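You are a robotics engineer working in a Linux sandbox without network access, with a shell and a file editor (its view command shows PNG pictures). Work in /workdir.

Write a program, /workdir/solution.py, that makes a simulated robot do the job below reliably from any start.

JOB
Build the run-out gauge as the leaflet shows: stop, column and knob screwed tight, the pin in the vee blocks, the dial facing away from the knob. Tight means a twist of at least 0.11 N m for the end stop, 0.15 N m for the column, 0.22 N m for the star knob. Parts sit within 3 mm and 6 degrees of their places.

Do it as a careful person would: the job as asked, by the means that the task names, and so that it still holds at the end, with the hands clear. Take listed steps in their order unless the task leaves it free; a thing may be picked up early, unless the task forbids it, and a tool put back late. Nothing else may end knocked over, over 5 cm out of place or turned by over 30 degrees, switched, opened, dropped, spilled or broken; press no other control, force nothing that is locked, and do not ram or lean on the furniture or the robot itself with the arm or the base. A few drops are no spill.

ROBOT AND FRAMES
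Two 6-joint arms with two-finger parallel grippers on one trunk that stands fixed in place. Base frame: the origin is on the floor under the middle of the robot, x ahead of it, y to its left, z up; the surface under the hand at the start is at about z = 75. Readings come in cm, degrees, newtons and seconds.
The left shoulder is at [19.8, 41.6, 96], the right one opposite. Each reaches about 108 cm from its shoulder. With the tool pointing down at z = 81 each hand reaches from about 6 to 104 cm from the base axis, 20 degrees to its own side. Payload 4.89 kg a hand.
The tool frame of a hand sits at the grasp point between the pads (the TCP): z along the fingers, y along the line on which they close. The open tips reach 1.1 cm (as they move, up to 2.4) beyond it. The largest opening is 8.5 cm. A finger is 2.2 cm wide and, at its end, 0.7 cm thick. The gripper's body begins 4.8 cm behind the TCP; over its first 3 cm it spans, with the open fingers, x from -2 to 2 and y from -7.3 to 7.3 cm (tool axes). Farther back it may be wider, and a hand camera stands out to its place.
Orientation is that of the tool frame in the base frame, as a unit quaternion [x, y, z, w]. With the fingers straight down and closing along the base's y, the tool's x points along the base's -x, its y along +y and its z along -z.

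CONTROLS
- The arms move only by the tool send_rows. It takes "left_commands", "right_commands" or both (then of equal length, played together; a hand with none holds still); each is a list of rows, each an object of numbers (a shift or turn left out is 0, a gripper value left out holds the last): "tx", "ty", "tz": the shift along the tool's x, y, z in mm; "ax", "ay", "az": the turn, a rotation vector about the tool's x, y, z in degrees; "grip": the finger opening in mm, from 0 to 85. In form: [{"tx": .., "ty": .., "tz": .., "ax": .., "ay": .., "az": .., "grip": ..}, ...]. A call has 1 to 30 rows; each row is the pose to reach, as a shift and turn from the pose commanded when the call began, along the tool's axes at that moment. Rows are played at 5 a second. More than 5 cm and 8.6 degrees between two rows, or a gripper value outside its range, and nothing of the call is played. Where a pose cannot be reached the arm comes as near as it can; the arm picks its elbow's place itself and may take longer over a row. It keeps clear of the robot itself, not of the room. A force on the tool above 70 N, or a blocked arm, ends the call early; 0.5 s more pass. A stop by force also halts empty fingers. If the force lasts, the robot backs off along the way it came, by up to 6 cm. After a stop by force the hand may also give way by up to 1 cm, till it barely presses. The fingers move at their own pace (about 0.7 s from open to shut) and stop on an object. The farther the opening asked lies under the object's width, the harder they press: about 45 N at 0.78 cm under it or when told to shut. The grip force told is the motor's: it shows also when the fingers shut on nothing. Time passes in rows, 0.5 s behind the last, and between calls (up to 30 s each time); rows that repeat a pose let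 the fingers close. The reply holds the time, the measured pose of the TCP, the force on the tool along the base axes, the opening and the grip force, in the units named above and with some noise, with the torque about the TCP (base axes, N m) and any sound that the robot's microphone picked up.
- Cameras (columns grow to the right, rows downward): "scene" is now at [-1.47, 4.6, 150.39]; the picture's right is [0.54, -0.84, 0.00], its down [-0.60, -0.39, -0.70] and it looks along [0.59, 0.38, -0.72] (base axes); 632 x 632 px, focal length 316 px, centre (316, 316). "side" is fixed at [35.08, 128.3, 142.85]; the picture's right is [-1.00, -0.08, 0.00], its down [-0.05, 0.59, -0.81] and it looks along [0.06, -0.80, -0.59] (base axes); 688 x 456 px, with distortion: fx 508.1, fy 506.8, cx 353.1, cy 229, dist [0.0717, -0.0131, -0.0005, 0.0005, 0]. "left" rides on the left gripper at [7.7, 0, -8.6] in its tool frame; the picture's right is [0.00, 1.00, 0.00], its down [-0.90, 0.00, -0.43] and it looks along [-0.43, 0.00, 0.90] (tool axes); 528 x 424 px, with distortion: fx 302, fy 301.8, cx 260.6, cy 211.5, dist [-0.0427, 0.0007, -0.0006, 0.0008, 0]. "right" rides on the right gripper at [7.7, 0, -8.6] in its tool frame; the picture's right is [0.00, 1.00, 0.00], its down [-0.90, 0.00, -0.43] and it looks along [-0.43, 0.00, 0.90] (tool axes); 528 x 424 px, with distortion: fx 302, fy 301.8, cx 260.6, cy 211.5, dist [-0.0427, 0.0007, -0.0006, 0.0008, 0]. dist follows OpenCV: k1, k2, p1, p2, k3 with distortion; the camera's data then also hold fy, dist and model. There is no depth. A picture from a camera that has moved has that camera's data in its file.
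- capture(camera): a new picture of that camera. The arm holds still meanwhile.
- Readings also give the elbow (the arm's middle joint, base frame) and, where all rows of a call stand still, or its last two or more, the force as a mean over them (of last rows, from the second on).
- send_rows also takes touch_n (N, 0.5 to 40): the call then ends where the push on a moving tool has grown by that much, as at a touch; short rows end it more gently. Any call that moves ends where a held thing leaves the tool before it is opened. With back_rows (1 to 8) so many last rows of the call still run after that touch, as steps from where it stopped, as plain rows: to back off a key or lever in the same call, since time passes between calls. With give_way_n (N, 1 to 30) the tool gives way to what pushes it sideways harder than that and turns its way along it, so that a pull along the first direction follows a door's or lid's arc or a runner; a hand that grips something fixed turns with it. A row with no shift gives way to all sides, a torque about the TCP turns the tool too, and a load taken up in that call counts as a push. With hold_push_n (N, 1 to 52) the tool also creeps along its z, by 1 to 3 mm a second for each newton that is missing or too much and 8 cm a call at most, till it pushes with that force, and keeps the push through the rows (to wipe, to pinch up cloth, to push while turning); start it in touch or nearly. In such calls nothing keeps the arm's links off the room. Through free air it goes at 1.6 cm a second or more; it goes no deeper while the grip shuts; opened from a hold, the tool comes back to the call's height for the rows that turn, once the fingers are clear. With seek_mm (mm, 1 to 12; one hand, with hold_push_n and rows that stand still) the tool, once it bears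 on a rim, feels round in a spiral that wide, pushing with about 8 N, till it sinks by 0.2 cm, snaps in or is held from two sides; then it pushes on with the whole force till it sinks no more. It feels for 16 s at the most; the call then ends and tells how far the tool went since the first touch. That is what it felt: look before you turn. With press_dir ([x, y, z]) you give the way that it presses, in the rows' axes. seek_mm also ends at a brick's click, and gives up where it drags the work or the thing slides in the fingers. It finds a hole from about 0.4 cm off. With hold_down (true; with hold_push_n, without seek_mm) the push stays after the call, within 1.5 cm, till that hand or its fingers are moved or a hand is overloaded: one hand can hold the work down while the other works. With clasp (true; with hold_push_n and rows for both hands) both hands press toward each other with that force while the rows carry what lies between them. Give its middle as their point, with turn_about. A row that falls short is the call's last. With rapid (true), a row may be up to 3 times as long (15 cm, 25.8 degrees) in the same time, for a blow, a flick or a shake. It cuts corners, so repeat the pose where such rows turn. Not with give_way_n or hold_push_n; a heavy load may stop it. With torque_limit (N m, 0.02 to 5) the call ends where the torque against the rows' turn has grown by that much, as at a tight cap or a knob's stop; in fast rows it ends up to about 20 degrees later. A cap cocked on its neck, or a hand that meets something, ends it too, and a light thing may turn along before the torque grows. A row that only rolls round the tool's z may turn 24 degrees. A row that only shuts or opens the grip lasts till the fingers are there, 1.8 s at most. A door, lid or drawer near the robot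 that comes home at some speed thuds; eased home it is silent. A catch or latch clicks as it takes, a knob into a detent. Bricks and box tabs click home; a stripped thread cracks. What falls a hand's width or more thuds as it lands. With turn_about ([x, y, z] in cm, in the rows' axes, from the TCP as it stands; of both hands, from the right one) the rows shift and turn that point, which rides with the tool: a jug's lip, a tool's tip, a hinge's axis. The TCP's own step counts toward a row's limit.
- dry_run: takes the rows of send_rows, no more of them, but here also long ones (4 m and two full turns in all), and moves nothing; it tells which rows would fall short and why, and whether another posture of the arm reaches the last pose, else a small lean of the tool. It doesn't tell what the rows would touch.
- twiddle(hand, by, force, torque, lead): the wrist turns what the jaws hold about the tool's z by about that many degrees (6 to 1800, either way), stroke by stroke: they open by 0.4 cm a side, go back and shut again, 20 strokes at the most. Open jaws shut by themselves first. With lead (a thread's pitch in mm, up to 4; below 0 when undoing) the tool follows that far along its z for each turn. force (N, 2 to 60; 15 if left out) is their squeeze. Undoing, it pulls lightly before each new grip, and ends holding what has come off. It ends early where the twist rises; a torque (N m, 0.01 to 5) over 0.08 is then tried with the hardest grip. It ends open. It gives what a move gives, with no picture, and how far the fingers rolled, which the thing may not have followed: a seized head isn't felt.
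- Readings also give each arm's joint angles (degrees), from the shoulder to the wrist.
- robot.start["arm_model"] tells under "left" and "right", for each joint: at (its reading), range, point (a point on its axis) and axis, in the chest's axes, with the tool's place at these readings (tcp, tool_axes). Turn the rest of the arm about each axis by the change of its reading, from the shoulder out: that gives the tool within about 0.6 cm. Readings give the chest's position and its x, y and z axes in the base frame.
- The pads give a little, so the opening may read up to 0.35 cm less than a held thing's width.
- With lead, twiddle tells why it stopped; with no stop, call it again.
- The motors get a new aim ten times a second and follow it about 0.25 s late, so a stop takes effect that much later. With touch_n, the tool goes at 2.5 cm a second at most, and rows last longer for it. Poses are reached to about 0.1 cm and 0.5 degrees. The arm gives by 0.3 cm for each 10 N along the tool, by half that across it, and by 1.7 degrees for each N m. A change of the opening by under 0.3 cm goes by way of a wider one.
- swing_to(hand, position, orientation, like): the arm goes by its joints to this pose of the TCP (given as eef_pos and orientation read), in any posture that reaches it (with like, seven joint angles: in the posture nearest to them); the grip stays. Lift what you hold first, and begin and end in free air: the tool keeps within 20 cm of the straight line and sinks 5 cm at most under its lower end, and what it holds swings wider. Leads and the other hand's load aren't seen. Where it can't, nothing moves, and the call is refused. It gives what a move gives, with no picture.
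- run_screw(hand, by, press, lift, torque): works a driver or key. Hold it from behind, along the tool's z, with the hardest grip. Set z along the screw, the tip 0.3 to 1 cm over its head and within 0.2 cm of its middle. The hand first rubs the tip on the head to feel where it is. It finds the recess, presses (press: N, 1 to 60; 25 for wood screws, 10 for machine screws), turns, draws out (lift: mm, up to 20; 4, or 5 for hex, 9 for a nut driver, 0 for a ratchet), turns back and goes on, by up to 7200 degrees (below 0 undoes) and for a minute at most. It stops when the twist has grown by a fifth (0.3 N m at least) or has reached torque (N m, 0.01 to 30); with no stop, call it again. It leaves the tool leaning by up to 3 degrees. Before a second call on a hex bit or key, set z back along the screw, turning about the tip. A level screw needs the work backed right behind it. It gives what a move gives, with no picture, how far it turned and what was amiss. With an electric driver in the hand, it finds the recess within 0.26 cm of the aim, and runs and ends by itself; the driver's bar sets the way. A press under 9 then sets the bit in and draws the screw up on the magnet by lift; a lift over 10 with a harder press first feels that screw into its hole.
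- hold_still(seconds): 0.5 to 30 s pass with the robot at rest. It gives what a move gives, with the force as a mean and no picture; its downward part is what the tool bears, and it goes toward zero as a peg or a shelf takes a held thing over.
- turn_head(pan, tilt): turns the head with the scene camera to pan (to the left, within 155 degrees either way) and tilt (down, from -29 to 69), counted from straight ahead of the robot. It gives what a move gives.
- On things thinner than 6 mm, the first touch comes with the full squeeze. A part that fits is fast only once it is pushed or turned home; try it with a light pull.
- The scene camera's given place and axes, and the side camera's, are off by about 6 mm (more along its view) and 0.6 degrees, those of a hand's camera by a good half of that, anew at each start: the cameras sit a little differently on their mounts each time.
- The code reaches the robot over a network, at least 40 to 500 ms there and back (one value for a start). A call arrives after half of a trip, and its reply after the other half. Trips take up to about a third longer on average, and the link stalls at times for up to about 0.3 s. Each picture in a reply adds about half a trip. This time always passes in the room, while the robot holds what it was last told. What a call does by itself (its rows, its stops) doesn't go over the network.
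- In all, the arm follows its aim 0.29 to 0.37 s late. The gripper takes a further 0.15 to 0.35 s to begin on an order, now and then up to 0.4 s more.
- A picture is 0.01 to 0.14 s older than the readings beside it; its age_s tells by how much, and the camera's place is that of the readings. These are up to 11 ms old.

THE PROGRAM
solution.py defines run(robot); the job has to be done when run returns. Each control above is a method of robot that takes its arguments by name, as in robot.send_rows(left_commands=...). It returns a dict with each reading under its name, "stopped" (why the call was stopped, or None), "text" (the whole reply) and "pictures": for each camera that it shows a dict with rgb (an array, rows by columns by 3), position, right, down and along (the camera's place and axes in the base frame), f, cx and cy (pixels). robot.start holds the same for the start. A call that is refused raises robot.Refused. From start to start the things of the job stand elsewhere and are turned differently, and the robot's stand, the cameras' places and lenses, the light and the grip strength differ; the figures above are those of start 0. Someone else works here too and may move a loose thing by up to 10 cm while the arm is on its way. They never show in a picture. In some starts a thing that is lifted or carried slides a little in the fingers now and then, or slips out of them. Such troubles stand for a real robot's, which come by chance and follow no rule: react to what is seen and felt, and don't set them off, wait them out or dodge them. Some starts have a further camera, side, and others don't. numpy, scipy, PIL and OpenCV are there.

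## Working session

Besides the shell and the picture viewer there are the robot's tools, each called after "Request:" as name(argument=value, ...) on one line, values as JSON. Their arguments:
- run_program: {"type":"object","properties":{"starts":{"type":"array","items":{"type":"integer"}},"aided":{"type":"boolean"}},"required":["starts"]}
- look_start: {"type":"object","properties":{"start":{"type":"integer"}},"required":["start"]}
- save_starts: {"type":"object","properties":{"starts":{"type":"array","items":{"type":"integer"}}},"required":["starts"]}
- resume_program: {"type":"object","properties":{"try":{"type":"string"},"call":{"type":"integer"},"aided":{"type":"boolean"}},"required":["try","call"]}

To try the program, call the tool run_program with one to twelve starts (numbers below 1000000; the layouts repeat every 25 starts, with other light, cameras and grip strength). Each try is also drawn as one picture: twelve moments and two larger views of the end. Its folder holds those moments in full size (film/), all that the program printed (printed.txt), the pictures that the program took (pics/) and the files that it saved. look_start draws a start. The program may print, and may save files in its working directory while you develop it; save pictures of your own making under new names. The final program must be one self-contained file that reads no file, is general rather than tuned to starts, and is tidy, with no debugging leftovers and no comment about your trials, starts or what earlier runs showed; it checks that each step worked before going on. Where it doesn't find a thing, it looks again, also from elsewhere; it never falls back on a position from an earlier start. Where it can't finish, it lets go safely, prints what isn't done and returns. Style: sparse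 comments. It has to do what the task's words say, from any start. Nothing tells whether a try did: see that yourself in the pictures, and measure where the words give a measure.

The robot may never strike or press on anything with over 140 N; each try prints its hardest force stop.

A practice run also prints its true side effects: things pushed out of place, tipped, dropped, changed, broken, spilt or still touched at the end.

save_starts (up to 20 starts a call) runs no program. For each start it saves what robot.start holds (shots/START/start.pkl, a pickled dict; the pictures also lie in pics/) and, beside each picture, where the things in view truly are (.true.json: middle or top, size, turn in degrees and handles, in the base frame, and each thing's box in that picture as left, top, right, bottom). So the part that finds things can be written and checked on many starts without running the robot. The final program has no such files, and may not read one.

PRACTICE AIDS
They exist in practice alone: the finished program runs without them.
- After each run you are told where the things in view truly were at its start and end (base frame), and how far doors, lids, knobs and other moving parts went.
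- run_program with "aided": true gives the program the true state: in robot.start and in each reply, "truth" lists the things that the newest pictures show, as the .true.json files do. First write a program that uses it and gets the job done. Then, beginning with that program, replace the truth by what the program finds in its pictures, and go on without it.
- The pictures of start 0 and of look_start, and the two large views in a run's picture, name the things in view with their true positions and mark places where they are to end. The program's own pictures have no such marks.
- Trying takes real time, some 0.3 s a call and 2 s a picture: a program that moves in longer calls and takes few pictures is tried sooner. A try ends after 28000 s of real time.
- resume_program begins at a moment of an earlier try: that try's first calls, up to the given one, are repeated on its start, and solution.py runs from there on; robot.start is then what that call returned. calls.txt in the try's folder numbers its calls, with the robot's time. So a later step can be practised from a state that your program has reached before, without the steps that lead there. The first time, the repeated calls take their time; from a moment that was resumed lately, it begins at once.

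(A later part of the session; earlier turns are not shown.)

```bash
cd /workdir && cat src/p6*.py
```

```text
# ---------------------------------------------------------------- finding things

SURVEY = (-30, -39), (0, -41), (28, -39), (28, -16), (0, -20), (-32, -16)
ROUND_THE_BASE = ((0, 0, 65, 38), (-4, 0, 65, 20), (3, -80, 65, 20), (-4, -150, 65, 20), (0, -50, 45, 20),
                  (-2, 0, 80, 20), (0, 50, 45, 20), (3, 90, 65, 20), (-4, 140, 65, 20), (0, 90, 65, 32))


def best_of(found):
    return max(found, key=lambda f: f[0], default=(0, None))


class Finder(Bench):
    def __init__(self, robot):
        super().__init__(robot)
        self.patch = None

    def survey(self):
        """Finds the leaflet, the base, the holder and as many parts as a first round of views shows."""
        for hand in self.hands:
            hand.line(raised(hand.pose, PARKED[2, 3] - hand.pose[2, 3]), 4)
            self.drive(hand, self.way(hand, drawn_in(hand.side, hand.pose)) or [[hand.pose] * 2])
            self.park(hand)
        self.find_leaflet()
        L = self.leaflet.pose
        hand = self.hands_for(apply(L, [0, -30, 0]))[0]
        views = [self.look_at(hand, apply(L, [x, y, 0]), 38, yaw=heading(L[:3, 1]) - x / 2 * (y > -30), lean=8)
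                 for x, y in SURVEY]
        views = [view for view in views if view]
        self.recognise(self.leaflet, views, 8)
        self.find_edges(views)
        if not self.hunt(self.base, views):
            raise Trouble('the base was not found')
        all_views = self.calibrate(hand, views)
        self.recognise(self.leaflet, views, 2)
        self.find_holder(all_views)
        self.find_parts(all_views)
        for part in self.parts:
            if part.pose is None:
                self.hunt(part, views)
        self.patch = Delaunay([thing.pose[:2, 3] for thing in self.known()])

    def find_leaflet(self):
        pan, tilt = self.rig.now['head pan, tilt']
        for turn in (0, 25, -25, 50, -50):
            if turn:
                self.rig.call('turn_head', pan=pan + turn, tilt=tilt)
            views = [View(self.rig.picture('scene'))]
            sights, rest = self.sights(views), self.leaflet.rests[0]
            spots = promising(sights, LEAFLET, 'print', rest, disc((62, 15), 70, 1.2))
            poses = [T for _, T in search(sights, LEAFLET, 'print', self.leaflet.headings(rest), spots, 1.2)]
            poses += [refine(sights, LEAFLET, T, (6, 4, 3, 2), (3, 3, 10, 1.5)) for T in poses]
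            score, pose = best_of((rate(sights, LEAFLET, 'print', T)[0], T) for T in poses)
            if score > LIKELY:
                self.leaflet.pose = raised(pose, TABLE - pose[2, 3])
                return self.find_edges(views)
        raise Trouble('the leaflet was not found')

    def find_edges(self, views):
        """The table's front and right edges as (normal, offset); one that doesn't show is taken to be far out."""
        L, sights = self.leaflet.pose, self.sights(views)
        for name, middle, outward in (('front', (0, -38, 0), -L[:3, 1]), ('right', (24, -17, 0), L[:3, 0])):
            unseen = self.edges.get(name, (outward, apply(L, middle) @ outward + 24))
            self.edges[name] = table_edge(sights, apply(L, middle), outward, np.arange(0, 36, .3)) or unseen

    def calibrate(self, hand, earlier=()):
        """Finds how a hand's camera sits on its mount, and the base's exact pose, from views round the base."""
        B = self.base.pose
        views = [self.look_at(hand, apply(B, [0, y, DECK]), dist, yaw=heading(B[:3, 3] - hand.root) + turn,
                              elevation=elevation, of=self.base) for y, turn, elevation, dist in ROUND_THE_BASE]
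        views = [view for view in (*earlier, *views) if view]
        sights = self.sights(views, self.base)

        def scene(x):
            for view in views:
                view.remount(hand.mount @ nudge(x[4:]))
            return [(view, depths, BASE, B @ slide(*x[:4])) for view, depths in sights]

        x = fit(scene, [1, 1, 3, 1, .4, .4, .4, .5, .5, .5], (12, 8, 6, 4, 3, 2, 2))
        if len(views) < 3 or rate(sights, BASE, 'green', scene(x)[0][3])[0] < LIKELY:
            raise Trouble(f'the {hand.side} camera could not be checked against the base')
        hand.mount, hand.calibrated = hand.mount @ nudge(x[4:]), True
        self.move_base(B @ slide(*x[:4]))
        return views

    def move_base(self, pose):
        for part in self.parts:
            if part.fitted:
                part.pose = pose @ inv(self.base.pose) @ part.pose
        self.base.pose = pose

    def find_holder(self, views=()):
        """The rod stands in the holder and the washer lies on its rib, which tells its ends apart."""
        views = self.hunt(self.holder, views)
        if not views:
            raise Trouble('the parts holder was not found')
        parts = [part for part in self.loose() if part.home is not None]

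        def evidence(H):
            self.holder.pose = H
            sights = self.sights(views)
            poses = [sharpen(sights, part.shape, part.tint, H @ part.home, .4, 0) for part in parts]
            return np.array([rate(sights, part.shape, part.tint, T)[0] for part, T in zip(parts, poses)])

        ends = self.holder.pose, refine(self.sights(views, self.holder), HOLDER, self.holder.pose @ spin(180))
        for part, score in zip(parts, evidence(max(ends, key=lambda H: evidence(H).sum()))):
            if score > SEEN or (part.pose is None and part.last_seen is None):
                part.pose, part.last_seen = self.holder.pose @ part.home, None

    def find_parts(self, views):
        """Each spot goes to the kind of part that explains it best."""
        spots, sights, found = self.table_spots(.5), self.sights(views), []
        spots = spots[(spots[:, 2] == TABLE) & ~self.by_leaflet(spots)]
        for part in {part.name: part for part in self.parts if part.pose is None}.values():
            near = promising(sights, part.shape, part.tint, part.rests[0], spots)
            found += [(*f, part.name) for f in search(sights, part.shape, part.tint, part.headings(part.rests[0]), near, .5)]
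        for score, pose, name in sorted(found, key=lambda f: -f[0] * (.55 if f[2] == 'setting pin' else 1)):
            part = next((part for part in self.parts if part.name == name and part.pose is None), None)
            if part and score > LIKELY and not self.clashes(part, pose):
                part.pose = pose

    def by_leaflet(self, points, half_width=22):
        return (abs(apply(inv(self.leaflet.pose), points)[..., :2]) < [half_width, 10.5]).all(-1)

    def clashes(self, thing, pose, *without):
        """The things that would be in the way of one at this pose."""
        def overlap(other):
            T = inv(raised(pose, .3)) @ other.pose
            return -min(thing.shape.gap_to(apply(T, other.shape.cloud)), other.shape.gap_to(apply(inv(T), thing.shape.cloud)))

        return [other for other in self.known(thing, *without) if overlap(other) > .2]

    def table_spots(self, step, margin=1.5):
        """Grid points on the table, lifted onto the base, the holder or the leaflet's foot where those lie."""
        spots = apply(self.leaflet.pose, np.mgrid[-58:60:step, -60:14:step, 0:1].reshape(3, -1).T)
        spots = spots[~self.by_leaflet(spots, 13.5)]
        for normal, offset in self.edges.values():
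            spots = spots[spots @ normal < offset - margin]
        for thing, size, height in ((self.leaflet, (21, 9.5), .3), (self.base, (7.5, 8.5), DECK), (self.holder, (8.5, 2.8), 4.6)):
            if thing.pose is not None:
                spots[(abs(apply(inv(thing.pose), spots)[:, :2]) < size).all(1), 2] += height
        return spots

    def sweep(self, thing, views, spots, step, rests):
        """Likely poses, as (score, pose), for a thing that rests on one of the spots."""
        sights, found = self.sights(views, thing), []
        for rest in rests:
            near = promising(sights, thing.shape, thing.tint, rest, spots)
            found += search(sights, thing.shape, thing.tint, thing.headings(rest), near, step, keep=4)
        return [(score * self.credit(thing, T), T) for score, T in found if not self.clashes(thing, T, *self.loose())]

    def credit(self, thing, pose):
        """A find counts for less among the leaflet's many edges, and where a closer look has shown nothing."""
        centre = apply(pose, thing.shape.centre)
        return .75 ** (self.by_leaflet(centre) + sum(level_gap(centre, spot) < 1.5 for spot in thing.empty_spots))

    def nearby(self, thing, views, radius, rest=None):
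        """The best score and pose, in any heading, close to where a thing is thought to be."""
        step, rests = max(.25, radius / 12), thing.headings(raised(thing.pose, -TABLE) if rest is None else rest)
        rests = rests[-1:] + rests[:2] if thing is self.leaflet else rests
        spots, sights = disc(apply(thing.pose, thing.shape.centre), radius, step), self.sights(views, thing)
        barred = {t for t in self.known() if t is self.base or t.name == thing.name} - set(self.clashes(thing, thing.pose))
        pose = refine(sights, thing.shape, thing.pose)
        found = [(rate(sights, thing.shape, thing.tint, pose)[0], pose)] + search(sights, thing.shape, thing.tint, rests, spots, step, 4)
        pose = best_of((score * (1 + exposure(sights, thing.shape, T)), T) for score, T in found
                       if barred.isdisjoint(self.clashes(thing, T)))[1]
        return (0 if pose is None else rate(sights, thing.shape, thing.tint, pose, least_seen=.15)[0]), pose

    def recognise(self, thing, views, radius=1.2):
        """Corrects a thing's pose; false if it is not there."""
        score, pose = self.nearby(thing, views, radius)
        if thing in self.parts and score < (SURE if thing.pose[2, 2] > .9 or thing.shape is PIN else 1):
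            support = thing.shape.lowest(thing.pose) - TABLE
            rests = [raised(rest, support - thing.shape.lowest(rest)) for rest in thing.rests]
            other = best_of(self.nearby(thing, views, radius + thing.shape.radius * (score < SURE), rest) for rest in rests)
            score, pose = other if other[0] > max(score + .08, 1.5 * LIKELY) else (score, pose)
        if score < thing.least:
            return False
        thing.pose = self.endways(thing, pose, views, thing.pose[:3, 2])
        return True

    def confirm(self, part, views, least=SEEN):
        """The exact pose of a part that is thought to be on its seat, or None if it is not there."""
        sights, centre = self.sights(views, part), apply(part.pose, part.shape.centre)
        poses = [about(centre, spin(a)) @ part.pose for a in (range(-30, 31, 6) if part.period in (60, 360) else [0])]
        pose = max(poses, key=lambda T: rate(sights, part.shape, part.tint, T, slack=.15)[0])
        poses = [refine(sights, part.shape, pose, sigma=(.1, .1, 5))]
        if part.mate:
            poses += [sharpen(sights, part.shape, part.tint, T, .5, 12) for T in (part.pose, pose)]
        score, pose = best_of((rate(sights, part.shape, part.tint, T, least_seen=.15)[0], T) for T in poses)
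        if score < (LIKELY if part.shape is DIAL else least):
            return None
        return self.endways(part, pose, views, pose[:3, 2]) if part.shape is DIAL else pose

    def endways(self, thing, pose, views, direction):
        """The pose of a lying cylinder, pointing this way unless its notch shows at the other end."""
        if thing.notch is None or abs(pose[2, 2]) > .5 or (thing.shape is DIAL and pose[2, 1] < .9):
            return pose
        reverse = about(apply(pose, thing.shape.centre), spin(180)) @ pose
        kept, other = sorted((pose, reverse), key=lambda T: -T[:3, 2] @ direction)
        radius = thing.shape.corners[:, 0].max()
        marks = np.array([[view.roughness(T, radius, thing.notch.height) for T in (kept, other)] for view in views])
        here, there = marks[np.isfinite(marks).all(1)].sum(0)
        return other if there > 1.5 * here + thing.notch.faint else kept

    def hunt(self, thing, views=()):
        """Looks for a thing in these views and in new ones. Returns the closer views that confirmed it, if any."""
        rests = thing.rests[:1] if thing.last_seen is None else thing.rests
        origin = apply(self.leaflet.pose, [0, -22, 0]) if thing.last_seen is None else thing.last_seen
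        if thing.last_seen is not None and (closer := self.inspect(thing, origin, rests)):
            return closer
        step = 1 if thing.shape.radius > 8 else .5
        spots = self.table_spots(step)
        for view in chain(views, self.roam(origin, views)):
            for _ in range(3):
                score, pose = best_of(self.sweep(thing, [view], spots, step, rests))
                if score < SEEN:
                    break
                centre = apply(pose, thing.shape.centre)
                if closer := self.inspect(thing, centre, rests):
                    return closer
                spots = spots[level_gap(spots, centre) > 3]
        return None

    def recover(self, part):
        """Looks for a part that is not where it was thought to be."""
        if part.home is not None and (part.last_seen is None or level_gap(part.last_seen, self.holder.pose[:3, 3]) < 10):
            self.holder.last_seen = self.holder.pose[:3, 3]
            self.find_holder()
            if part.last_seen is None:
                return True
        return bool(self.hunt(part))

    def inspect(self, thing, point, rests):
        """Looks at a point from two sides; if the thing is thereabouts, notes its pose and returns the views."""
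        large = thing.shape.radius > 8
        step = 1 if large else .35
        spots, at_seat = self.table_spots(step), not large and level_gap(point, self.seat_of(thing)[:3, 3]) < 4
        point = spots[level_gap(spots, point).argmin()] + Z
        if at_seat:
            point[2] = (point[2] + apply(self.seat_of(thing), thing.shape.centre)[2]) / 2
        views = [self.look_anyhow(point, 30 if large else 22, turn, lean=3, of=thing) for turn in (40, -40)]
        views = [view for view in views if view]
        found = self.sweep(thing, views, spots[level_gap(spots, point) < 11.5], step, rests)
        if at_seat:
            found.append(self.over_seat(thing, views))
        for score, pose in sorted(found, key=lambda f: -f[0]):
            if score < max(LIKELY, .8 * thing.least):
                break
            rivals = [part for part in self.clashes(thing, pose) if part in self.loose()]
            if not any(part.name == thing.name or self.nearby(part, views, 1)[0] > score for part in rivals):
                for part in rivals:
                    part.pose, part.last_seen = None, part.pose[:3, 3]
                thing.pose, thing.last_seen = self.endways(thing, pose, views, pose[:3, 2]), None
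                return views
        return None

    def over_seat(self, part, views):
        """The best score and pose for a part that is in its place or caught above it."""
        sights, found = self.sights(views, part), []
        aside = disc((0, 0), .55 if part.mate else 0, .17) * [1, 1, 0]
        lifts = (np.outer(np.arange(0, part.entry + .1, .1), Z)[:, None] + aside).reshape(-1, 3)
        for T in [self.seat_of(part) @ S for S in part.turns[:24 if part.period else 1]]:
            scores = rate(sights, part.shape, part.tint, T, lifts, .12)
            found.append((scores.max(), shifted(T, lifts[scores.argmax()])))
        pose = refine(sights, part.shape, best_of(found)[1], sigma=(.1, .1, 5))
        return .8 * rate(sights, part.shape, part.tint, pose)[0], pose

    def roam(self, origin, views):
        """New views, outward from a point: of what has not been shown yet, from changing sides, and then of all again."""
        spots = self.table_spots(2, 3)
        spots = spots[cKDTree(self.cloud()).query(spots + 1.5 * Z)[0] > 1.1]
        unseen = ~np.any([np.zeros(len(spots), bool)] + [self.covers(view, spots) for view in views], axis=0)
        for turn in (0, 70, -70, 35):
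            left = unseen | (turn == 35)
            for _ in range(14):
                if not left.any():
                    break
                crowd = cKDTree(spots[left]).query_ball_point(spots[left], 8, return_length=True)
                target = spots[left][(level_gap(spots[left], origin) - crowd / 3).argmin()]
                left &= level_gap(spots, target) > 7
                view = self.look_anyhow(target, 30, turn, lean=6)
                if view:
                    hidden = ~self.covers(view, spots)
                    left, unseen = left & hidden, unseen & hidden
                    yield view

    def covers(self, view, spots):
        """Which spots a view shows large enough, with room round them."""
        depths = view.depths(self.known())
        shown = [view.shows(spots + Z + 1.3 * way, depths) for way in (X, Y, -X, -Y)]
        return (np.sum(shown, axis=0) > 2) & (norm(spots - view.eye, axis=1) < 50)

    def look_anyhow(self, target, dist, turn, **wishes):
        for hand in self.hands_for(target):
            view = self.look_at(hand, target, dist, yaw=heading(target - hand.root) + turn, **wishes)
            if view:
                return view
        return None
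```

```bash
cd /workdir && sed -n 1,290p src/p7*.py
```

```text
# ---------------------------------------------------------------- choosing grasps

Plan = namedtuple('Plan', 'hand grip pick target')
SLACKEN, STAND_OFF = 1.0, 7.0


def grasps(part, grips):
    """Each way to take a part where it lies, as (cost, grip, tool pose)."""
    for grip in grips:
        point = apply(part.pose, grip.point)
        depth = min(grip.depth, point[2] - min(part.shape.lowest(part.pose), point[2] - .4) - .12)
        for axis, tilt in product(grip.axes @ part.pose[:3, :3].T, (0, -15, 15, -30, 30, -45, 45, -60, 60)):
            if abs(axis[2]) < .2:
                z = rot(axis, tilt) @ unit(axis * axis[2] - Z)
                x = np.cross(axis, z)
                # A leaning finger goes in corner first.
                inset = depth / (abs(x[2]) + abs(z[2]))
                aside = np.sign(x[2]) * (1.1 - inset) * (tilt != 0)
                T = frame(point + aside * x + (inset - tip_reach(grip.width)) * z, np.c_[x, axis, z])
                yield grip.cost + 1.5 * (tilt != 0) + 1.5 * (x[2] < -.1), grip, T


def pinches(part):
    """Grips across any stretch of a part, or of its top alone, where the sides don't taper: good enough to drag it."""
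    for turn, (layer, depth, cost) in product(range(0, 180, 15), ((np.inf, .6, 0), (.15, 1.1, 2), (.15, .6, 4))):
        to_part = inv(part.pose) @ spin(turn)
        cloud = apply(inv(to_part), part.shape.cloud)
        cloud = cloud[cloud[:, 2] > cloud[:, 2].max() - layer]
        for x in np.linspace(cloud[:, 0].min() + .4, cloud[:, 0].max() - .4, 5):
            halves = [cloud[abs(cloud[:, 0] - x - side) < .55] for side in (-.55, .55)]
            if all(map(len, halves)):
                stretch, taper = np.vstack(halves), np.ptp([np.ptp(half[:, 1]) for half in halves])
                (_, y, z), width = (stretch.min(0) + stretch.max(0)) / 2, np.ptp(stretch[:, 1])
                if width < 5.5 and taper < .8:
                    yield Grip(apply(to_part, [x, y, z]), np.outer([1, -1], to_part[:3, 1]), width, depth, cost + 2 * width + 5 * taper)


def stand_off(part, tool):
    """Where the hand looks from, with its fingertips over the part's top."""
    top = apply(part.pose, part.shape.corners)[:, 2].max()
    return raised(backed(tool, STAND_OFF), max(0, top + 4.5 - backed(tool, STAND_OFF)[2, 3]))


def stands_at(hand, pose):
    return distance(hand.pose, pose) < 1.5 and turn_between(hand.pose, pose) < 20


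def bother(hand, part, pick):
    """The cost of getting a hand ready for a grasp."""
    return (2 * hand.parked + 2 * (not hand.calibrated) + 3 * (not stands_at(hand, stand_off(part, pick)))
            + turn_between(hand.pose, pick) / 100)


def crowding(room, least=.05):
    return np.inf if room < least else 3 * max(0, 1 - room) ** 2 + 30 * max(0, .05 - room)


class Planner(Finder):
    def seats(self, part):
        seat = self.seat_of(part)
        return [(turn_between(S, np.eye(4)) / 90 if part.shape is DIAL else 0, seat @ S) for S in part.turns]

    def free_table(self):
        spots = self.table_spots(2.5, 8)
        return spots[spots[:, 2] == TABLE]

    def stopovers(self, part, rests):
        """Free places on the table, within easy reach of the hand that works on the base, as (cost, pose)."""
        spots = self.free_table()
        spots = spots[self.patch.find_simplex(spots[:, :2]) >= 0]
        builder = min(self.hands, key=lambda hand: abs(level_gap(self.base.pose[:3, 3], hand.root) - 55))
        room = cKDTree(self.cloud(part)[:, :2]).query(spots[:, :2])[0] - part.shape.radius
        costs = (4 * ramp(room, 7, 2) + ramp(abs(level_gap(spots, builder.root) - 58), 12, 42) * 12
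                 + level_gap(spots, part.pose[:3, 3]) / 25 + np.where(room < 1.5, np.inf, 0))
        chosen = []
        for k in costs.argsort():
            if len(chosen) < 6 and np.isfinite(costs[k]) and all(level_gap(spots[k], spots[j]) > 6 for j in chosen):
                chosen.append(k)
        rolls = [rest @ spin(a) for rest in rests for a in range(0, 360 if abs(rest[2, 2]) < .5 else 1, part.period or 15)]
        up, options = part.seat[2, :3], []
        for k, T in product(chosen, [spin(a) @ rest for rest in rolls for a in range(0, 360, 30)]):
            # A lying part is stood up most easily with its top pointing a little past the shoulder.
            askew = abs(angle_between(unit((builder.root - spots[k]) * [1, 1, 0]), T[:3, :3] @ up) - 55)
            tried = any(level_gap(P[:3, 3], spots[k]) < 9 and (P[:3, :3] @ up) @ (T[:3, :3] @ up) > .8 for P in part.dead_ends)
            options.append((costs[k] + askew / 12 + 8 * tried, shifted(T, spots[k] - apply(T, part.shape.centre) * [1, 1, 0])))
        return options

    def plan(self, part, grips, targets, entry):
        """The handiest way to take a part to one of the (cost, pose) targets, or None."""
        others, own = self.cloud(part), apply(part.pose, part.shape.cloud)
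        everything = np.r_[others, own]
        options = []
        for hand, (cost, grip, pick) in product(self.hands, list(grasps(part, grips))):
            if np.isfinite(cost := cost + strain(hand.side, pick)):
                options.append((cost + bother(hand, part, pick), hand, grip, pick))
        best, plan = np.inf, None
        for cost, hand, grip, pick in sorted(options, key=lambda o: o[0]):
            if cost > best:
                break
            opening, start = grip.opening, stand_off(part, pick)
            cost += crowding(min(clearance(hand.side, T, opening, others) for T in straight(start, pick, 2.5) + [start]))
            if cost >= best or gripper(opening).gap_to(apply(inv(pick), own)) < .1:
                continue
            grasp = inv(pick) @ part.pose
            extra, target = self.placing(hand, pick, grip, grasp, targets, entry, others, best - cost)
            if cost + extra < best and (stands_at(hand, start) or self.way(hand, start, opening)):
                best, plan = cost + extra, Plan(hand, grip, pick, target)
        return plan

    def placing(self, hand, pick, grip, grasp, targets, entry, cloud, budget=np.inf):
        """The cost and pose of the best target for a part held this way."""
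        roll, options = joints(hand.side, pick)[5], []
        # A part that lies upside down is let go on its side from a little higher up, or the fingers would not fit.
        play = .7 if (pick @ grasp)[2, 2] < -.9 and not entry else .3
        tools = np.reshape([target for _, target in targets], (-1, 4, 4)) @ inv(grasp)
        lowest = (tools[:, 2, :3] @ gripper(grip.width + SLACKEN).corners.T + tools[:, 2, 3:]).min(1, initial=np.inf)
        for k in np.flatnonzero((tools[:, 2, 2] < -.45) & (abs(tools[:, 2, 1]) < (.6 if entry else .1)) & (lowest + play > TABLE)):
            (cost, target), tool = targets[k], tools[k]
            if np.isfinite(cost := cost + strain(hand.side, tool)):
                options.append((cost + abs(joints(hand.side, tool)[5] - roll) / 200, target, tool))
        best = np.inf, None
        for cost, target, tool in sorted(options, key=lambda o: o[0]):
            if cost > min(best[0], budget):
                break
            poses = raised(tool, play), raised(tool, entry + 2.5), backed(tool, STAND_OFF / 2), backed(tool, STAND_OFF)
            cost += crowding(min(clearance(hand.side, T, grip.width + SLACKEN, cloud) for T in poses))
            if cost < best[0]:
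                best = cost, target
        return best

    def choose(self, part):
        """A plan, and whether it ends at the seat; if not, it ends where the part is easier to take."""
        plan = self.plan(part, part.grips, self.seats(part), part.entry)
        if plan:
            return plan, True
        part.dead_ends.append(part.pose)
        grips = [part.foot] if part.foot and part.pose[2, 2] < -.9 else []
        for rest in part.rests:
            plan = self.plan(part, grips + part.grips, self.stopovers(part, [rest]), 0)
            if plan:
                return plan, False
        raise OutOfReach('it cannot be reached')

    def plan_stroke(self, part, picks, strokes):
        """The handiest of these grasps and (cost, motions) strokes for moving a part without lifting it."""
        others, own, options = self.cloud(part), apply(part.pose, part.shape.cloud), []
        for hand, (cost, grip, pick) in product(self.hands, picks):
            if np.isinf(strain(hand.side, pick)) or gripper(grip.opening).gap_to(apply(inv(pick), own)) < .1:
                continue
            room = min(clearance(hand.side, T, grip.opening, others) for T in (stand_off(part, pick), backed(pick, 2.5), pick))
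            cost += bother(hand, part, pick) + crowding(room, -.25)
            for extra, moves in strokes if np.isfinite(cost) else ():
                poses = [move @ pick for move in moves]
                extra += max(strain(hand.side, T) for T in poses)
                if np.isfinite(extra) and (abs(np.diff([joints(hand.side, T)[5] for T in poses])) < 90).all():
                    options.append((cost + extra, Plan(hand, grip, pick, moves[-1] @ part.pose), moves))
        best, chosen = np.inf, None
        for cost, (hand, grip, pick, target), moves in sorted(options, key=lambda o: o[0]):
            if cost > best:
                break
            poses, start = [move @ pick for move in moves] + [stand_off(part, moves[-1] @ pick)], stand_off(part, pick)
            cost += crowding(min(clearance(hand.side, T, grip.opening, others) for T in poses), -.25)
            if cost < best and (stands_at(hand, start) or self.way(hand, start, grip.opening)):
                best, chosen = cost, (Plan(hand, grip, pick, target), moves)
        if chosen is None:
            raise Trouble('there is no room to work on it')
        return chosen

    def plan_drag(self, part):
        """A plan to drag a part toward where it is easier to take."""
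        centre = apply(part.pose, part.shape.centre)
        cloud, table, pulls = self.cloud(part), self.free_table(), []
        goal = min(self.stopovers(part, part.rests[:1]), key=lambda s: s[0], default=(0, self.base.pose))[1][:3, 3]
        for way in circle(1, 0, n=12):
            moves = [frame(k * way) for k in range(0, 9, 2)]
            rooms = [part.shape.gap_to(apply(inv(move @ part.pose), cloud)) for move in moves]
            if min(rooms) > min(rooms[0], .6) - .2 and level_gap(table, centre + 8 * way).min() < 3:
                pulls.append((level_gap(centre + 8 * way, goal) / 2 - min(rooms[-1], 3), moves))
        return self.plan_stroke(part, grasps(part, pinches(part)), pulls)


# ---------------------------------------------------------------- building

class Fitter(Planner):
    def build(self):
        self.survey()
        for _ in range(len(self.parts) + 8):
            part = next((part for part in self.parts if not part.fitted), None)
            # The arm closes the way to all that lies under it.
            if (part is None or part.shape is ARM) and not self.review():
                continue
            if part is None:
                return
            self.fit_part(part)

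    def review(self):
        """Looks at the gauge from all sides. A part that is not as it should be counts as not fitted."""
        centre = apply(self.base.pose, [0, -1, 6])
        hand = next(hand for hand in self.hands_for(centre) if hand.calibrated)
        views = [self.look_at(hand, centre, 24, yaw=heading(centre - hand.root) + turn, elevation=45, lean=8, of=self.base)
                 for turn in (-90, -30, 30, 90)]
        views = [view for view in views if view]
        self.move_base(refine(self.sights(views, self.base), BASE, self.base.pose))
        faulty = []
        for part in self.parts:
            if part.fitted and exposure(self.sights(views, part), part.shape, part.pose) > .4:
                pose = self.confirm(part, views, SEEN / 2)
                if pose is not None and part.shape in (ARM, DIAL):
                    part.pose = pose
                if pose is None and not self.captive(part):
                    part.last_seen = part.pose[:3, 3]
                if part.last_seen is not None or (part.shape is DIAL and self.dial_error(part)[2] > 1.3):
                    faulty.append(part)
        for part in faulty:
            print(f'The {part.name} needs another go.')
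            part.fitted = False
        return not faulty

    def captive(self, part):
        """Whether a part is clamped under the tightened knob."""
        knob = self.part('star knob')
        return knob.fitted and level_gap(part.seat[:3, 3], knob.seat[:3, 3]) < 1.5

    def fit_part(self, part):
        for _ in range(10):
            try:
                if (part.pose is None or part.last_seen is not None) and not self.recover(part):
                    break
                if not self.on_seat(part):
                    self.bring(part)
                if self.on_seat(part):
                    self.finish(part)
                    part.fitted = True
                    print(f'The {part.name} is in place.')
                    return
            except Trouble as trouble:
                print(f'With the {part.name}: {trouble}.')
                self.let_go()
                if part.pose is not None and not self.on_seat(part):
                    part.last_seen = part.pose[:3, 3]
        raise Trouble(f'the {part.name} could not be ' + ('fitted' if part.pose is not None and part.last_seen is None else 'found'))

    def on_seat(self, part):
        """Whether a part is in its place, but for being screwed down or turned."""
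        seat, centre = self.seat_of(part), part.shape.centre
        offset = apply(part.pose, centre) - apply(seat, centre)
        tolerance = 16 if part.shape in (PIN, DIAL) else 10 if len(part.turns) > 2 else 4
        return (norm(offset[:2]) < (.9 if part.mate else .3) and abs(offset[2]) < .3 + (part.thread.start if part.thread else 0)
                and min(turn_between(part.pose, seat @ S) for S in part.turns) < tolerance)

    def bring(self, part):
        try:
            plan, to_seat = self.pick(part)
        except OutOfReach:
            return self.ease_out(part)
        hand = plan.hand
        if not to_seat:
            return self.set_down(hand, plan.target)
        self.insert(hand, inv(self.seat_of(part)) @ plan.target)
        part.pose = self.settled(part, hand.pose @ hand.grasp)
        if not (part.thread and self.on_axis(hand, part)):
            self.release(hand, part.pose)

    def settled(self, part, pose):
        """How a part that has gone into its place at this pose comes to rest."""
        seat = self.seat_of(part)
        rest = min((seat @ S for S in part.turns), key=lambda T: turn_between(T, pose))
        return raised(rest, part.thread.start if part.thread else 0)

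    def approach(self, part, choose):
        """Brings a hand over a part and looks at it, till the plan holds for what is seen."""
        seen = False
        for _ in range(6):
            plan, *rest = choose(part)
            hand, start = plan.hand, stand_off(part, plan.pick)
            if not hand.calibrated:
                self.calibrate(hand)
            if seen and stands_at(hand, start):
                hand.follow(straight(hand.pose, start, 1.5), plan.grip.opening)
                return plan, *rest
            self.go(hand, start, plan.grip.opening)
            views = [self.look(hand)]
            if self.on_seat(part):
                pose = self.confirm(part, views)
                seen, part.pose = pose is not None, part.pose if pose is None else pose
            elif exposure(self.sights(views, part), part.shape, part.pose) < .6 and self.by_leaflet(part.pose[:3, 3]):
                seen = True
            else:
```

```bash
cd /workdir && sed -n 291,570p src/p7*.py
```

```text
                seen = self.recognise(part, views)
            if not seen:
                self.miss(part, 'it is no longer where it was')
        raise Trouble('no grasp could be settled on')

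    def miss(self, part, reason):
        part.last_seen = apply(part.pose, part.shape.centre)
        part.empty_spots.append(part.last_seen)
        raise Trouble(reason)

    def reach(self, part, plan):
        hand = plan.hand
        if hand.line(backed(plan.pick, .5), .5, touch_n=8):
            hand.line(stand_off(part, plan.pick))
            raise Trouble('the fingers met something')
        hand.settle(plan.pick, .06)

    def take(self, part, plan):
        hand = plan.hand
        self.reach(part, plan)
        hand.set_opening(0)
        if not hand.holds(plan.grip):
            empty = hand.gap < .3
            hand.set_opening(plan.grip.opening + .6)
            hand.line(stand_off(part, plan.pick))
            if empty:
                self.miss(part, 'the fingers shut on nothing')
            raise Trouble('the grasp failed')
        grasp = inv(hand.pose) @ part.pose
        hand.part, hand.grip, hand.grasp = part, plan.grip, shifted(grasp, -apply(grasp, plan.grip.point) * Y)

    def pick(self, part):
        plan, to_seat = self.approach(part, self.choose)
        self.take(part, plan)
        cloud, start = self.cloud(part), plan.hand.pose
        lifts = [raised(start, h) for h in np.arange(2, 9, .5) if in_range(joints(plan.hand.side, raised(start, h)))]
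        clear = [T for T in lifts if part.shape.gap_to(apply(inv(T @ plan.hand.grasp), cloud)) > 1.5]
        stopped = plan.hand.line((clear or lifts[-1:] or [backed(start, 4)])[0], .6)
        if stopped:
            raise Trouble(stopped)
        return plan, to_seat

    def check_load(self, hand, view):
        """Measures how the part sits in the fingers now: it may have sagged, and the round dial may have rolled."""
        part, tool = hand.part, view.tool
        if not hand.holds(hand.grip):
            raise Trouble('it is no longer held right')
        sights, point, down = self.sights([view], part), hand.grip.point, -tool[2, :3]

        def score(grasp):
            return rate(sights, part.shape, part.tint, tool @ grasp)[0]

        def fitted(start):
            def slid(x):
                return about(apply(start, point), nudge([x[0], 0, x[1], 0, x[2], 0])) @ start

            return slid(fit(lambda x: [(*sights[0], part.shape, tool @ slid(x))], [.04, .1, 1], (5, 3, 2, 2)))

        def adopt(grasps, gain):
            best = max(grasps, key=lambda G: score(G) - .05 * distance(G, hand.grasp))
            if score(best) > score(hand.grasp) + gain:
                hand.grasp = best

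        if part.shape is DIAL and hand.grip.width > 4:
            adopt([hand.grasp @ about(point, spin(a)) for a in range(360)], .03)
        slips = [sag * down for sag in (0, .3, .6, 1)] + [aside * np.cross(down, Y) for aside in (-.5, -.25, .25, .5)]
        adopt([fitted(shifted(hand.grasp, slip * [1, 0, 1])) for slip in slips], .12)

    def check_base(self, hand, view):
        """Whether the base is still where it was; if not, it is found anew."""
        sights = self.sights([view], self.base)
        if exposure(sights, BASE, self.base.pose) < .3:
            return True
        pose = refine(sights, BASE, self.base.pose, sigma=(.3, .3, 2))
        score, new_score = (rate(sights, BASE, 'green', T, least_seen=.05)[0] for T in (self.base.pose, pose))
        if new_score > score + .08 and (view.pose[2, 2] < -.7 or distance(pose, self.base.pose) > .5):
            self.move_base(pose)
        if max(score, new_score) > SEEN:
            return True
        centre = self.base.pose[:3, 3]
        views = [self.look_at(hand, centre, 32, yaw=heading(centre - hand.root) + turn, lean=14, of=self.base)
                 for turn in (35, -35)]
        views = [view for view in views if view]
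        sights = [(view, view.depths([self.leaflet, self.holder])) for view in views]
        score, pose = best_of(search(sights, BASE, 'green', self.base.headings(np.eye(4)), disc(centre, 12, .5), .5, 4))
        if score < SEEN:
            raise Trouble('the base was not found again')
        self.move_base(pose)
        return False

    def check_mate(self, mate, view):
        """Measures the part that is to take the held one, since the arm can swivel."""
        sights = self.sights([view], mate)
        poses = refine(sights, mate.shape, mate.pose, sigma=(.05, .05, 1)), sharpen(sights, mate.shape, mate.tint, mate.pose, .6, 0)
        near, far = (rate(sights, mate.shape, mate.tint, T, least_seen=.15)[0] for T in poses)
        mate.pose = poses[1] if far > max(near + .1, LIKELY) else poses[0]

    def insert(self, hand, turn):
        """Takes the held part over its place, checks what may have shifted and lowers it in."""
        part = hand.part
        rest, allowed = (part.thread.start, .3) if part.thread else (0, .45)

        def goal():
            return raised(self.seat_of(part) @ turn @ inv(hand.grasp), rest)

        for _ in range(3):
            self.go(hand, raised(goal(), part.entry - rest + 2.3))
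            view = self.look(hand)
            self.check_load(hand, view)
            if not self.check_base(hand, view):
                continue
            if part.mate:
                self.check_mate(part.mate[0], view)
            hand.settle(raised(goal(), part.entry - rest + .4))
            short = self.feel_in(hand, goal()[2, 3], .2 if part.thread else allowed)
            if -.45 < short < allowed:
                return
            stopped = hand.line(raised(hand.pose, part.entry - rest - short + 1), .4)
            if stopped:
                raise Trouble(stopped)
        raise Trouble('it would not go in')

    def feel_in(self, hand, height, near):
        """Lowers the held part, feeling for the way in where it catches. Returns how far the tool stays over the height."""
        part, push = hand.part, dict(hold_push_n=8, press_dir=(-hand.pose[2, :3]).tolist())
        for _ in range(4):
            self.lower(hand, height - 1.3)
            # Feeling round inside the arm would swivel it, so a plain push comes first there.
            if part.mate and hand.pose[2, 3] - height > near:
                hand.send([{}] * 12, **push)
            before = hand.pose[2, 3] - height
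            if before < near:
                return before
            hand.send([{}] * 3, seek_mm=2 if part.mate and before < part.entry - .6 else 4, **push)
            short = hand.pose[2, 3] - height
            if short < .2 or short > before - .15:
                break
        return short

    def lower(self, hand, height):
        """Goes straight down till something bears, or to this height."""
        hand.line(raised(hand.pose, min(height - hand.pose[2, 3], 0)), .13, touch_n=3.5)
        if not hand.holds(hand.grip):
            raise Trouble('it is no longer held right')

    def set_down(self, hand, target):
        self.go(hand, raised(target @ inv(hand.grasp), 2))
        self.check_load(hand, self.look(hand))
        hand.settle(raised(target @ inv(hand.grasp), .6), .1)
        self.lower(hand, (target @ inv(hand.grasp))[2, 3] - 1.3)
        self.release(hand, target)

    def release(self, hand, target):
        """Opens the fingers, backs off and looks whether the part has stayed."""
        part = hand.part
        part.pose = shifted(target, (hand.pose @ hand.grasp - target)[:3, 3] * [1, 1, 0])
        hand.set_opening(hand.grip.width + SLACKEN)
        hand.part = None
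        self.withdraw(hand, part)

    def withdraw(self, hand, part):
        hand.follow(straight(hand.pose, backed(hand.pose, 2), .5) + straight(backed(hand.pose, 2), stand_off(part, hand.pose), 1.5))
        views = [self.look(hand)]
        if not (self.confirm(part, views) is not None if self.on_seat(part) else self.recognise(part, views, .5)):
            part.last_seen = part.pose[:3, 3]
            raise Trouble('it did not stay where it was put')

    def finish(self, part):
        if part.thread:
            self.screw(part)
        if part.shape is DIAL:
            self.face_dial(part)

    def on_axis(self, hand, part):
        return (angle_between(hand.pose[:3, 2], -Z) < 1.5
                and level_gap(hand.pose[:3, 3], self.seat_of(part)[:3, 3]) < .15)

    def screw(self, part):
        """Turns a part down till the wrist feels the twist. A weak grip slips first, so the last goes ask less."""
        hand = next((hand for hand in self.hands if hand.part is part), None) or self.grip_from_above(part)
        thread, seat = part.thread, self.seat_of(part)
        hand.part, part.pose = None, raised(seat, thread.start / 2)
        goes = int(thread.start * 10 / thread.lead / 2.9) + 1
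        for torque in [thread.aim] * goes + [1.25 * thread.needed] * 2:
            stopped = self.rig.call('twiddle', hand=hand.side, by=1800, lead=thread.lead, torque=torque)['stopped']
            if stopped:
                break
        tight = 'rose to the torque' in (stopped or '')
        part.pose = seat if tight else part.pose
        hand.set_opening(hand.grip.opening)
        self.withdraw(hand, part)
        if not tight:
            raise Trouble(stopped or 'it did not get tight')

    def grip_from_above(self, part):
        def upright(part):
            part.pose = shifted(part.pose, (self.seat_of(part) - part.pose)[:3, 3] * [1, 1, 0])
            picks = [(cost, grip, pick) for cost, grip, pick in grasps(part, part.grips[:1]) if pick[2, 2] < -.99]
            return self.plan_stroke(part, picks, [(0, [np.eye(4)])])

        plan = self.approach(part, upright)[0]
        self.take(part, plan)
        return plan.hand

    def ease_out(self, part):
        """Drags a part that lies too far off or hemmed in into the open."""
        plan, moves = self.approach(part, self.plan_drag)
        hand = plan.hand
        self.reach(part, plan)
        hand.set_opening(0)
        hand.line(moves[-1] @ hand.pose, .4, touch_n=12)
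        hand.set_opening(plan.grip.opening + 1)
        hand.line(stand_off(part, hand.pose))
        part.pose, part.last_seen = plan.target, plan.target[:3, 3]

    def dial_error(self, dial):
        """The turn and the shift that would put the dial right, and how large they are against what is let pass."""
        seat = self.base.pose @ dial.seat
        turn = wrap(heading(seat[:3, 2]) - heading(dial.pose[:3, 2]))
        shift = (apply(seat, DIAL.centre) - apply(dial.pose, DIAL.centre)) * [1, 1, 0]
        return turn, shift, max(abs(turn) / 2.5, norm(shift) / .14)

    def face_dial(self, dial):
        """Turns the dial in its bush, held by its face and back, till it faces away from the knob over the pin."""
        def turning(dial):
            (turn, shift, _), stem = self.dial_error(dial), apply(dial.pose, DIAL.centre)
            strokes = [(2 / share, [shifted(about(stem, spin(k * turn)), k * shift) for k in np.linspace(0, share, 9)])
                       for share in (1, .5, .25)]
            return self.plan_stroke(dial, grasps(dial, dial.grips[2:]), strokes)

        for _ in range(6):
            if self.dial_error(dial)[2] < 1:
                bush = dial.mate[0]
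                for part in (bush, bush.mate[0]):
                    part.pose = self.base.pose @ part.seat
                return
            plan, moves = self.approach(dial, turning)
            self.take(dial, plan)
            hand = plan.hand
            poses = [move @ hand.pose for move in moves]
            stopped = hand.follow(paced(poses, 1, 4))
            if stopped:
                raise Trouble(stopped)
            hand.settle(shifted(poses[-1], (plan.target - poses[-1] @ hand.grasp)[:3, 3] * [1, 1, 0]), .05)
            self.release(hand, plan.target)
        raise Trouble('it does not face away from the knob')

    def let_go(self):
        """Leaves both hands empty, setting down what they still hold."""
        for hand in self.hands:
            part = hand.part
            if part and hand.gap > .35:
                try:
                    part.pose = hand.pose @ hand.grasp
                    _, target = self.placing(hand, hand.pose, hand.grip, hand.grasp, self.stopovers(part, part.rests), 0, self.cloud(part))
                    if target is not None:
                        self.set_down(hand, target)
                except Trouble as trouble:
                    print(f'Setting down the {part.name}: {trouble}.')
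            if hand.part:
                if hand.gap > .3:
                    hand.line(raised(hand.pose, TABLE - hand.pose[2, 3]), .2, touch_n=4)
                    hand.set_opening(hand.gap + SLACKEN)
                hand.part, part.pose, part.last_seen = None, None, hand.pose[:3, 3]
                hand.line(backed(hand.pose, STAND_OFF))
            if not hand.parked:
                self.way_home(hand)


def run(robot):
    fitter = Fitter(robot)
    for step in (fitter.build, fitter.let_go, fitter.park_both):
        try:
            step()
        except Trouble as trouble:
            print(f'Stopped: {trouble}.')
    left = [part.name for part in fitter.parts if not part.fitted]
    print('Not done: ' + ', '.join(left) if left else 'The gauge is built.')
```

```bash
cd /workdir && cat src/p3*.py src/p4*.py
```

```text
# ---------------------------------------------------------------- the things on the table

DECK = 2.5


def lying_cylinder(r, y0, y1, z, bevel=0.0):
    return cylinder(r, y0, y1, bevel)[:, [0, 2, 1]] + z * Z


def bores(height, *holes):
    return [(circle(r, z, 0, y), n) for r, y in holes for z, n in ((height, Z), (0, -Z))]


def ring(outer, inner, height):
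    return Shape([cylinder(outer, 0, height)], bores(height, (inner, 0)))


def vee_block():
    half = np.array([(x, y, z) for x in (-.5, .5) for y, z in ((0, 0), (1.8, 0), (1.8, 4.2), (.8, 4.2), (0, 3.4))])
    return Shape([half, half * [1, -1, 1], box(-.5, .5, -1.7, 1.7, 0, 3.4)])


def star_knob():
    lobes = np.r_[cylinder(.5, 1.5, 2.7, .1, 0, 1.35, 12), cylinder(.5, 1.5, 2.7, .1, 0, -1.35, 12),
                  box(-1.05, 1.05, -.01, .01, 1.55, 2.65)]
    return Shape([lobes @ rot(Z, a) for a in (0, 60, 120)] + [cylinder(.85, 0, 1.6)], [(circle(.45, 0), -Z)])


def base_plate():
    rims = [oblong(0, 0, 14.4 + .6 * np.cos(a), 16.4 + .6 * np.cos(a), z + way * .3 * np.sin(a))
            for a in np.radians([0, 30, 60, 90]) for z, way in ((DECK - .3, 1), (.6, -1))]
    marks = circle(.71, DECK, 0, 6), oblong(1.7, -4.8, 1.26, 3.86, DECK), oblong(-1.7, -4.8, 1.26, 3.86, DECK)
    shape = Shape([np.vstack(rims)], [(loop, Z) for loop in marks], pitch=.15)
    crisp = (shape.points[:, 2] > 2) & ~(abs(shape.points[:, :2]) > [6.9, 7.9]).all(1)
    shape.weights *= np.where(shape.marked, 1, np.where(crisp, .7, .05))
    return shape


def dial_indicator():
    stem = [lying_cylinder(r, y0, y1, .8) for r, y0, y1 in ((.6, -2.4, -2), (.42, -4.7, -2), (.2, -6.2, -4.6), (.3, 2, 2.9))]
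    body = cylinder(2.05, 0, 1.25)
    shape = Shape([body, cylinder(2.2, 1.2, 1.6)] + stem, [(circle(2.03, 1.63), Z)], painted=[body])
    shape.weights *= np.where(norm(shape.points[:, :2], axis=1) > 2.25, 1.5, np.where(shape.marked, .8, .4))
    shape.centre, shape.radius = .8 * Z, 6.3
    return shape


def leaflet_stand():
    board = np.array([(x, y + t, z) for x in (-21, 21) for y, z in ((-9.65, 0), (3.85, 26.5)) for t in (0, .4)])
    foot = box(-21, 21, -9.4, 9.65, 0, .3)
    gussets = np.array([(x, y, z) for x in (-12.8, 12.8) for y, z in ((-9.2, .2), (8.7, .2), (2.4, 22.5))])
    shape = Shape([board, foot, gussets], pitch=.8, painted=[board, foot])
    rims = [np.linspace((x, y - 9.45, 0), (x, y + 4.05, 26.5), 70) for x in (-21.4, 21.4) for y in (-.6, .6)]
    shape.cloud = np.vstack([shape.cloud, *rims])
    return shape


BASE = base_plate()
HOLDER = Shape([box(-8.5, 8.5, -2.8, 2.8, 0, 4.6), box(-1.3, -.1, -2.2, 2.2, 4.5, 5.2)],
               [(circle(.72, 4.6, -5.5), Z), (circle(.5, 4.6, 5), Z)], pitch=.3)
LEAFLET = leaflet_stand()
STOP = Shape([cylinder(1, 0, 4.2, .1)], [(circle(.35, 0), -Z), (circle(.96, 4.17), Z)])
COLUMN = Shape([cylinder(1.386, 0, 3.15, n=6) @ rot(Z, 30), cylinder(.6, 3, 6.6, .08, n=16), cylinder(.38, 6.5, 8.3, .08, n=12)],
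               [(circle(.61, 3.15), Z), (circle(.33, 8.3), Z)])
ROD = Shape([cylinder(.6, 0, 8.5, .1, n=20)], [(circle(.55, 8.47), Z)], painted=[cylinder(.6, 8.3, 8.5)])
VEE = vee_block()
PIN = Shape([cylinder(.6, -2.4, 2.4, .05)])
THICK, THIN, WASHER = ring(1.24, .7, 1.4), ring(1.24, .7, 1.0), ring(1.28, .48, .4)
ARM = Shape([box(-1.5, 1.5, -7, 7, 0, 1.2)], bores(1.2, (.7, 5.4), (.66, 1.1), (.76, -5.4)))
KNOB = star_knob()
BUSH = Shape([cylinder(1.1, 1.2, 2), cylinder(.69, 0, 1.3, .08, n=20)], bores(2, (.52, 0)))
DIAL = dial_indicator()

Thread = namedtuple('Thread', 'lead start needed aim')
Notch = namedtuple('Notch', 'height faint', defaults=[0])
SURE, LIKELY, SEEN = .42, .22, .15


class Grip(namedtuple('Grip', 'point axes width depth cost', defaults=[0])):
    """The fingers close on the point along one of the axes, with their tips up to depth beyond it."""

    @property
    def opening(self):
        return self.width + 1.4


class Thing:
    """downs are the sides that it can rest on; it looks alike when turned by period about its z (0: round).

    A plain cylinder's ends are told apart by a notch at a height along it. least is the lowest score to trust.
    """

    def __init__(self, name, shape, tint, period=360, downs=(-Z,), notch=None, least=SEEN):
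        self.name, self.shape, self.tint = name, shape, tint
        self.period, self.notch, self.least = period, notch, least
        turns = [spin(180, X) if down[2] > 0 else frame(R=aligning(down, -Z)) for down in downs]
        self.rests = [raised(T, -shape.lowest(T)) if T[2, 2] < .9 else T for T in turns]
        self.pose = self.last_seen = None
        self.empty_spots = []

    def headings(self, rest):
        """A pose in each heading that looks different."""
        period = self.period if abs(rest[2, 2]) > .9 else 360
        return [spin(a) @ rest for a in np.arange(0, period or 1, np.clip(40 / self.shape.radius, 7, 20))]


class Part(Thing):
    """seat is its pose on the base, entry how far over that it can first touch, and turns are as good as none.

    mate is the part and the hole that take it, home its pose in the parts holder, and foot a grip to turn it over by.
    """

    def __init__(self, name, shape, tint, seat, entry, grips, turns, thread=None, mate=None, home=None, foot=None, **looks):
        super().__init__(name, shape, tint, **looks)
        self.seat, self.entry, self.grips, self.turns = seat, entry, grips, turns
        self.thread, self.mate, self.home, self.foot = thread, mate, home, foot
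        self.fitted, self.dead_ends = False, []


def kit():
    """The parts in the leaflet's order."""
    def grip(z, width, depth, axes=circle(1, 0), cost=0, y=0):
        return Grip(np.array([0, y, z]), np.array(axes), width, depth, cost)

    def at(x, y, z):
        return frame((x, y, z))

    def slanting(angle):
        return (*any_side, rot(-Y, angle) @ -X)

    spins, still = [spin(a) for a in range(0, 360, 15)], [np.eye(4)]
    flat, tall, any_side = dict(period=0), dict(period=0, downs=(-Z, -X)), (-Z, -X, Z)
    stop = Part('end stop', STOP, 'yellow', at(-3.45, -4.8, DECK), 1.1, [grip(3.1, 2, .9)], spins,
                Thread(1.0, .4, .11, .18), foot=grip(1.1, 2, .9), period=0, downs=any_side, notch=Notch(1.3))
    column = Part('column', COLUMN, 'steel', at(0, 1.7, DECK), 1.2,
                  [grip(2.5, 2.4, .9, circle(1, 0, n=6)), grip(5.2, 1.2, .6, cost=4)], spins,
                  Thread(1.25, .5, .15, .4), period=60, downs=(-Z, -X))
    rod = Part('guide rod', ROD, 'steel', at(0, 6, 1.3), 1.2, [grip(7.4, 1.2, .9), grip(1.1, 1.2, .9, cost=1)],
               spins + [about(ROD.centre, spin(180, X)) @ S for S in spins], home=at(-5.5, 0, .4), **tall)
    vees = [Part('vee block', VEE, 'black', at(x, -4.8, 1.3), 1.2,
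                 [grip(3.4, 3.6, .9, (Y, -Y)), grip(2.9, 1, .7, (X, -X), 2)], spins[::12], period=180, downs=(-Z, -X))
            for x in (-1.7, 1.7)]
    pin = Part('setting pin', PIN, 'steel', frame((.1, -4.8, 5.55), aligning(-X, -Z)), .6, [grip(0, 1.2, .35, (Y, -Y))],
               spins, period=0, downs=(-X,), notch=Notch(-1.45), least=.3)
    thick = Part('thick spacer', THICK, 'blue', at(0, 1.7, 5.6), 5.2, [grip(.7, 2.48, .5)], spins, **tall)
    thin = Part('thin spacer', THIN, 'red', at(0, 1.7, 7), 3.8, [grip(.5, 2.48, .35)], spins, **tall)
    arm = Part('gauge arm', ARM, 'yellow', at(0, .6, 8), 2.8,
               [grip(.6, 3, .42, (X, -X), abs(y) * .6, y) for y in (0, -3, 3, -5.5, 5.5)], still, least=SURE)
    washer = Part('washer', WASHER, 'steel', at(0, 1.7, 9.2), 1.6, [grip(.25, 2.56, .25)], spins,
                  home=at(-.7, 0, 5.2), **flat)
    knob = Part('star knob', KNOB, 'black', at(0, 1.7, 9.6), 1.2, [grip(2.1, 3.65, .9)], spins,
                Thread(1.25, .75, .22, .35), foot=grip(.6, 1.7, .7), period=60, downs=slanting(28))
    bush = Part('stem bush', BUSH, 'yellow', at(0, -4.8, 8), 1.2, [grip(1.65, 2.2, .38)], spins,
                mate=(arm, -5.4 * Y), foot=grip(.5, 1.38, .55), period=0, downs=slanting(20))
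    askew = [axis for axis in circle(1, 0) if .1 < abs(axis[1]) < .8]
    on_rim = [unit(np.array([side, -.34, -.14])) for side in (1, -1)]
    dial = Part('dial indicator', DIAL, 'steel', frame((0, -4, 12.4), rot(X, 90)), 3.8,
                [grip(.8, 4.4, .65, (X, -X)), grip(.8, 4.4, .65, askew, 6), grip(.8, 1.6, .9, (Z, -Z), y=1)],
                [about(DIAL.centre, spin(a, Y)) for a in range(0, 360, 15)], mate=(bush, 0 * Y),
                downs=(-Z, Z, *on_rim), notch=Notch(1.2, .03), least=LIKELY)
    return [stop, column, rod, *vees, pin, thick, thin, arm, washer, knob, bush, dial]


# ---------------------------------------------------------------- one arm

class Rig:
    """The robot and its latest readings."""

    def __init__(self, robot):
        self.robot, self.now = robot, robot.start

    def call(self, control, **arguments):
        try:
            reply = getattr(self.robot, control)(**arguments)
        except self.robot.Refused as refusal:
            raise Trouble(f'{control} was refused: {refusal}')
        if 'left_eef_pos' in reply:
            self.now = reply
        return reply

    def picture(self, camera):
        self.call('hold_still', seconds=.5)
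        return self.call('capture', camera=camera)['pictures'][camera]


class Hand:
    def __init__(self, rig, side):
        self.rig, self.side, self.root = rig, side, root_of(side)
        self.mount = np.eye(4)
        self.calibrated = self.parked = False
        self.part = self.grip = self.grasp = None

    def reading(self, name):
        return np.array(self.rig.now[f'{self.side}_{name}'])

    @property
    def pose(self):
        return frame(self.reading('eef_pos'), Rotation.from_quat(self.reading('orientation')).as_matrix())

    @property
    def gap(self):
        return float(self.reading('finger_gap'))

    def holds(self, grip):
        return -.4 < self.gap - grip.width < .3

    def send(self, rows, **options):
        self.parked = False
        return self.rig.call('send_rows', **{f'{self.side}_commands': rows}, **options)['stopped']

    def follow(self, poses, opening=None, **options):
        """Plays the poses as rows and tells why the arm stopped early, if it did."""
        start, rows = self.pose, []
        for k, T in enumerate(poses):
            step = inv(start) @ T
            row = dict(zip(('tx', 'ty', 'tz', 'ax', 'ay', 'az'), np.r_[step[:3, 3] * 10, rotvec(step[:3, :3])].tolist()))
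            rows.append(row if opening is None else dict(row, grip=float(opening * 10)))
            if len(rows) == 30 or turn_between(start, T) > 165 or k == len(poses) - 1:
                stopped = self.send(rows, **options)
                if stopped:
                    return stopped
                start, rows = T, []
        return None

    def line(self, goal, step=1.5, **options):
        return self.follow(straight(self.pose, goal, step), **options)

    def settle(self, goal, tolerance=.04):
        for _ in range(5):
            error = self.pose[:3, 3] - goal[:3, 3]
            if norm(error * [1, 1, .6]) < tolerance and turn_between(self.pose, goal) < .4:
                break
            stopped = self.follow(straight(self.pose, goal, .8) + [goal])
            if stopped:
                raise Trouble(stopped)

    def set_opening(self, opening):
        self.send([{'grip': float(np.clip(opening, 0, OPEN) * 10)}] * 2)

    def look(self):
        picture = self.rig.picture(self.side)
        q, limbs = joints(self.side, self.pose), []
        if q is not None:
            links = np.r_[[self.root - 18 * Z, self.root], posture(self.side, q)[1][:4]]
            limbs = np.vstack([np.linspace(a, b, 9) for a, b in zip(links, links[1:])])
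        if self.part:
            self.part.pose = self.pose @ self.grasp
        return View(picture, self.pose, self.gap, self.mount, limbs)
```

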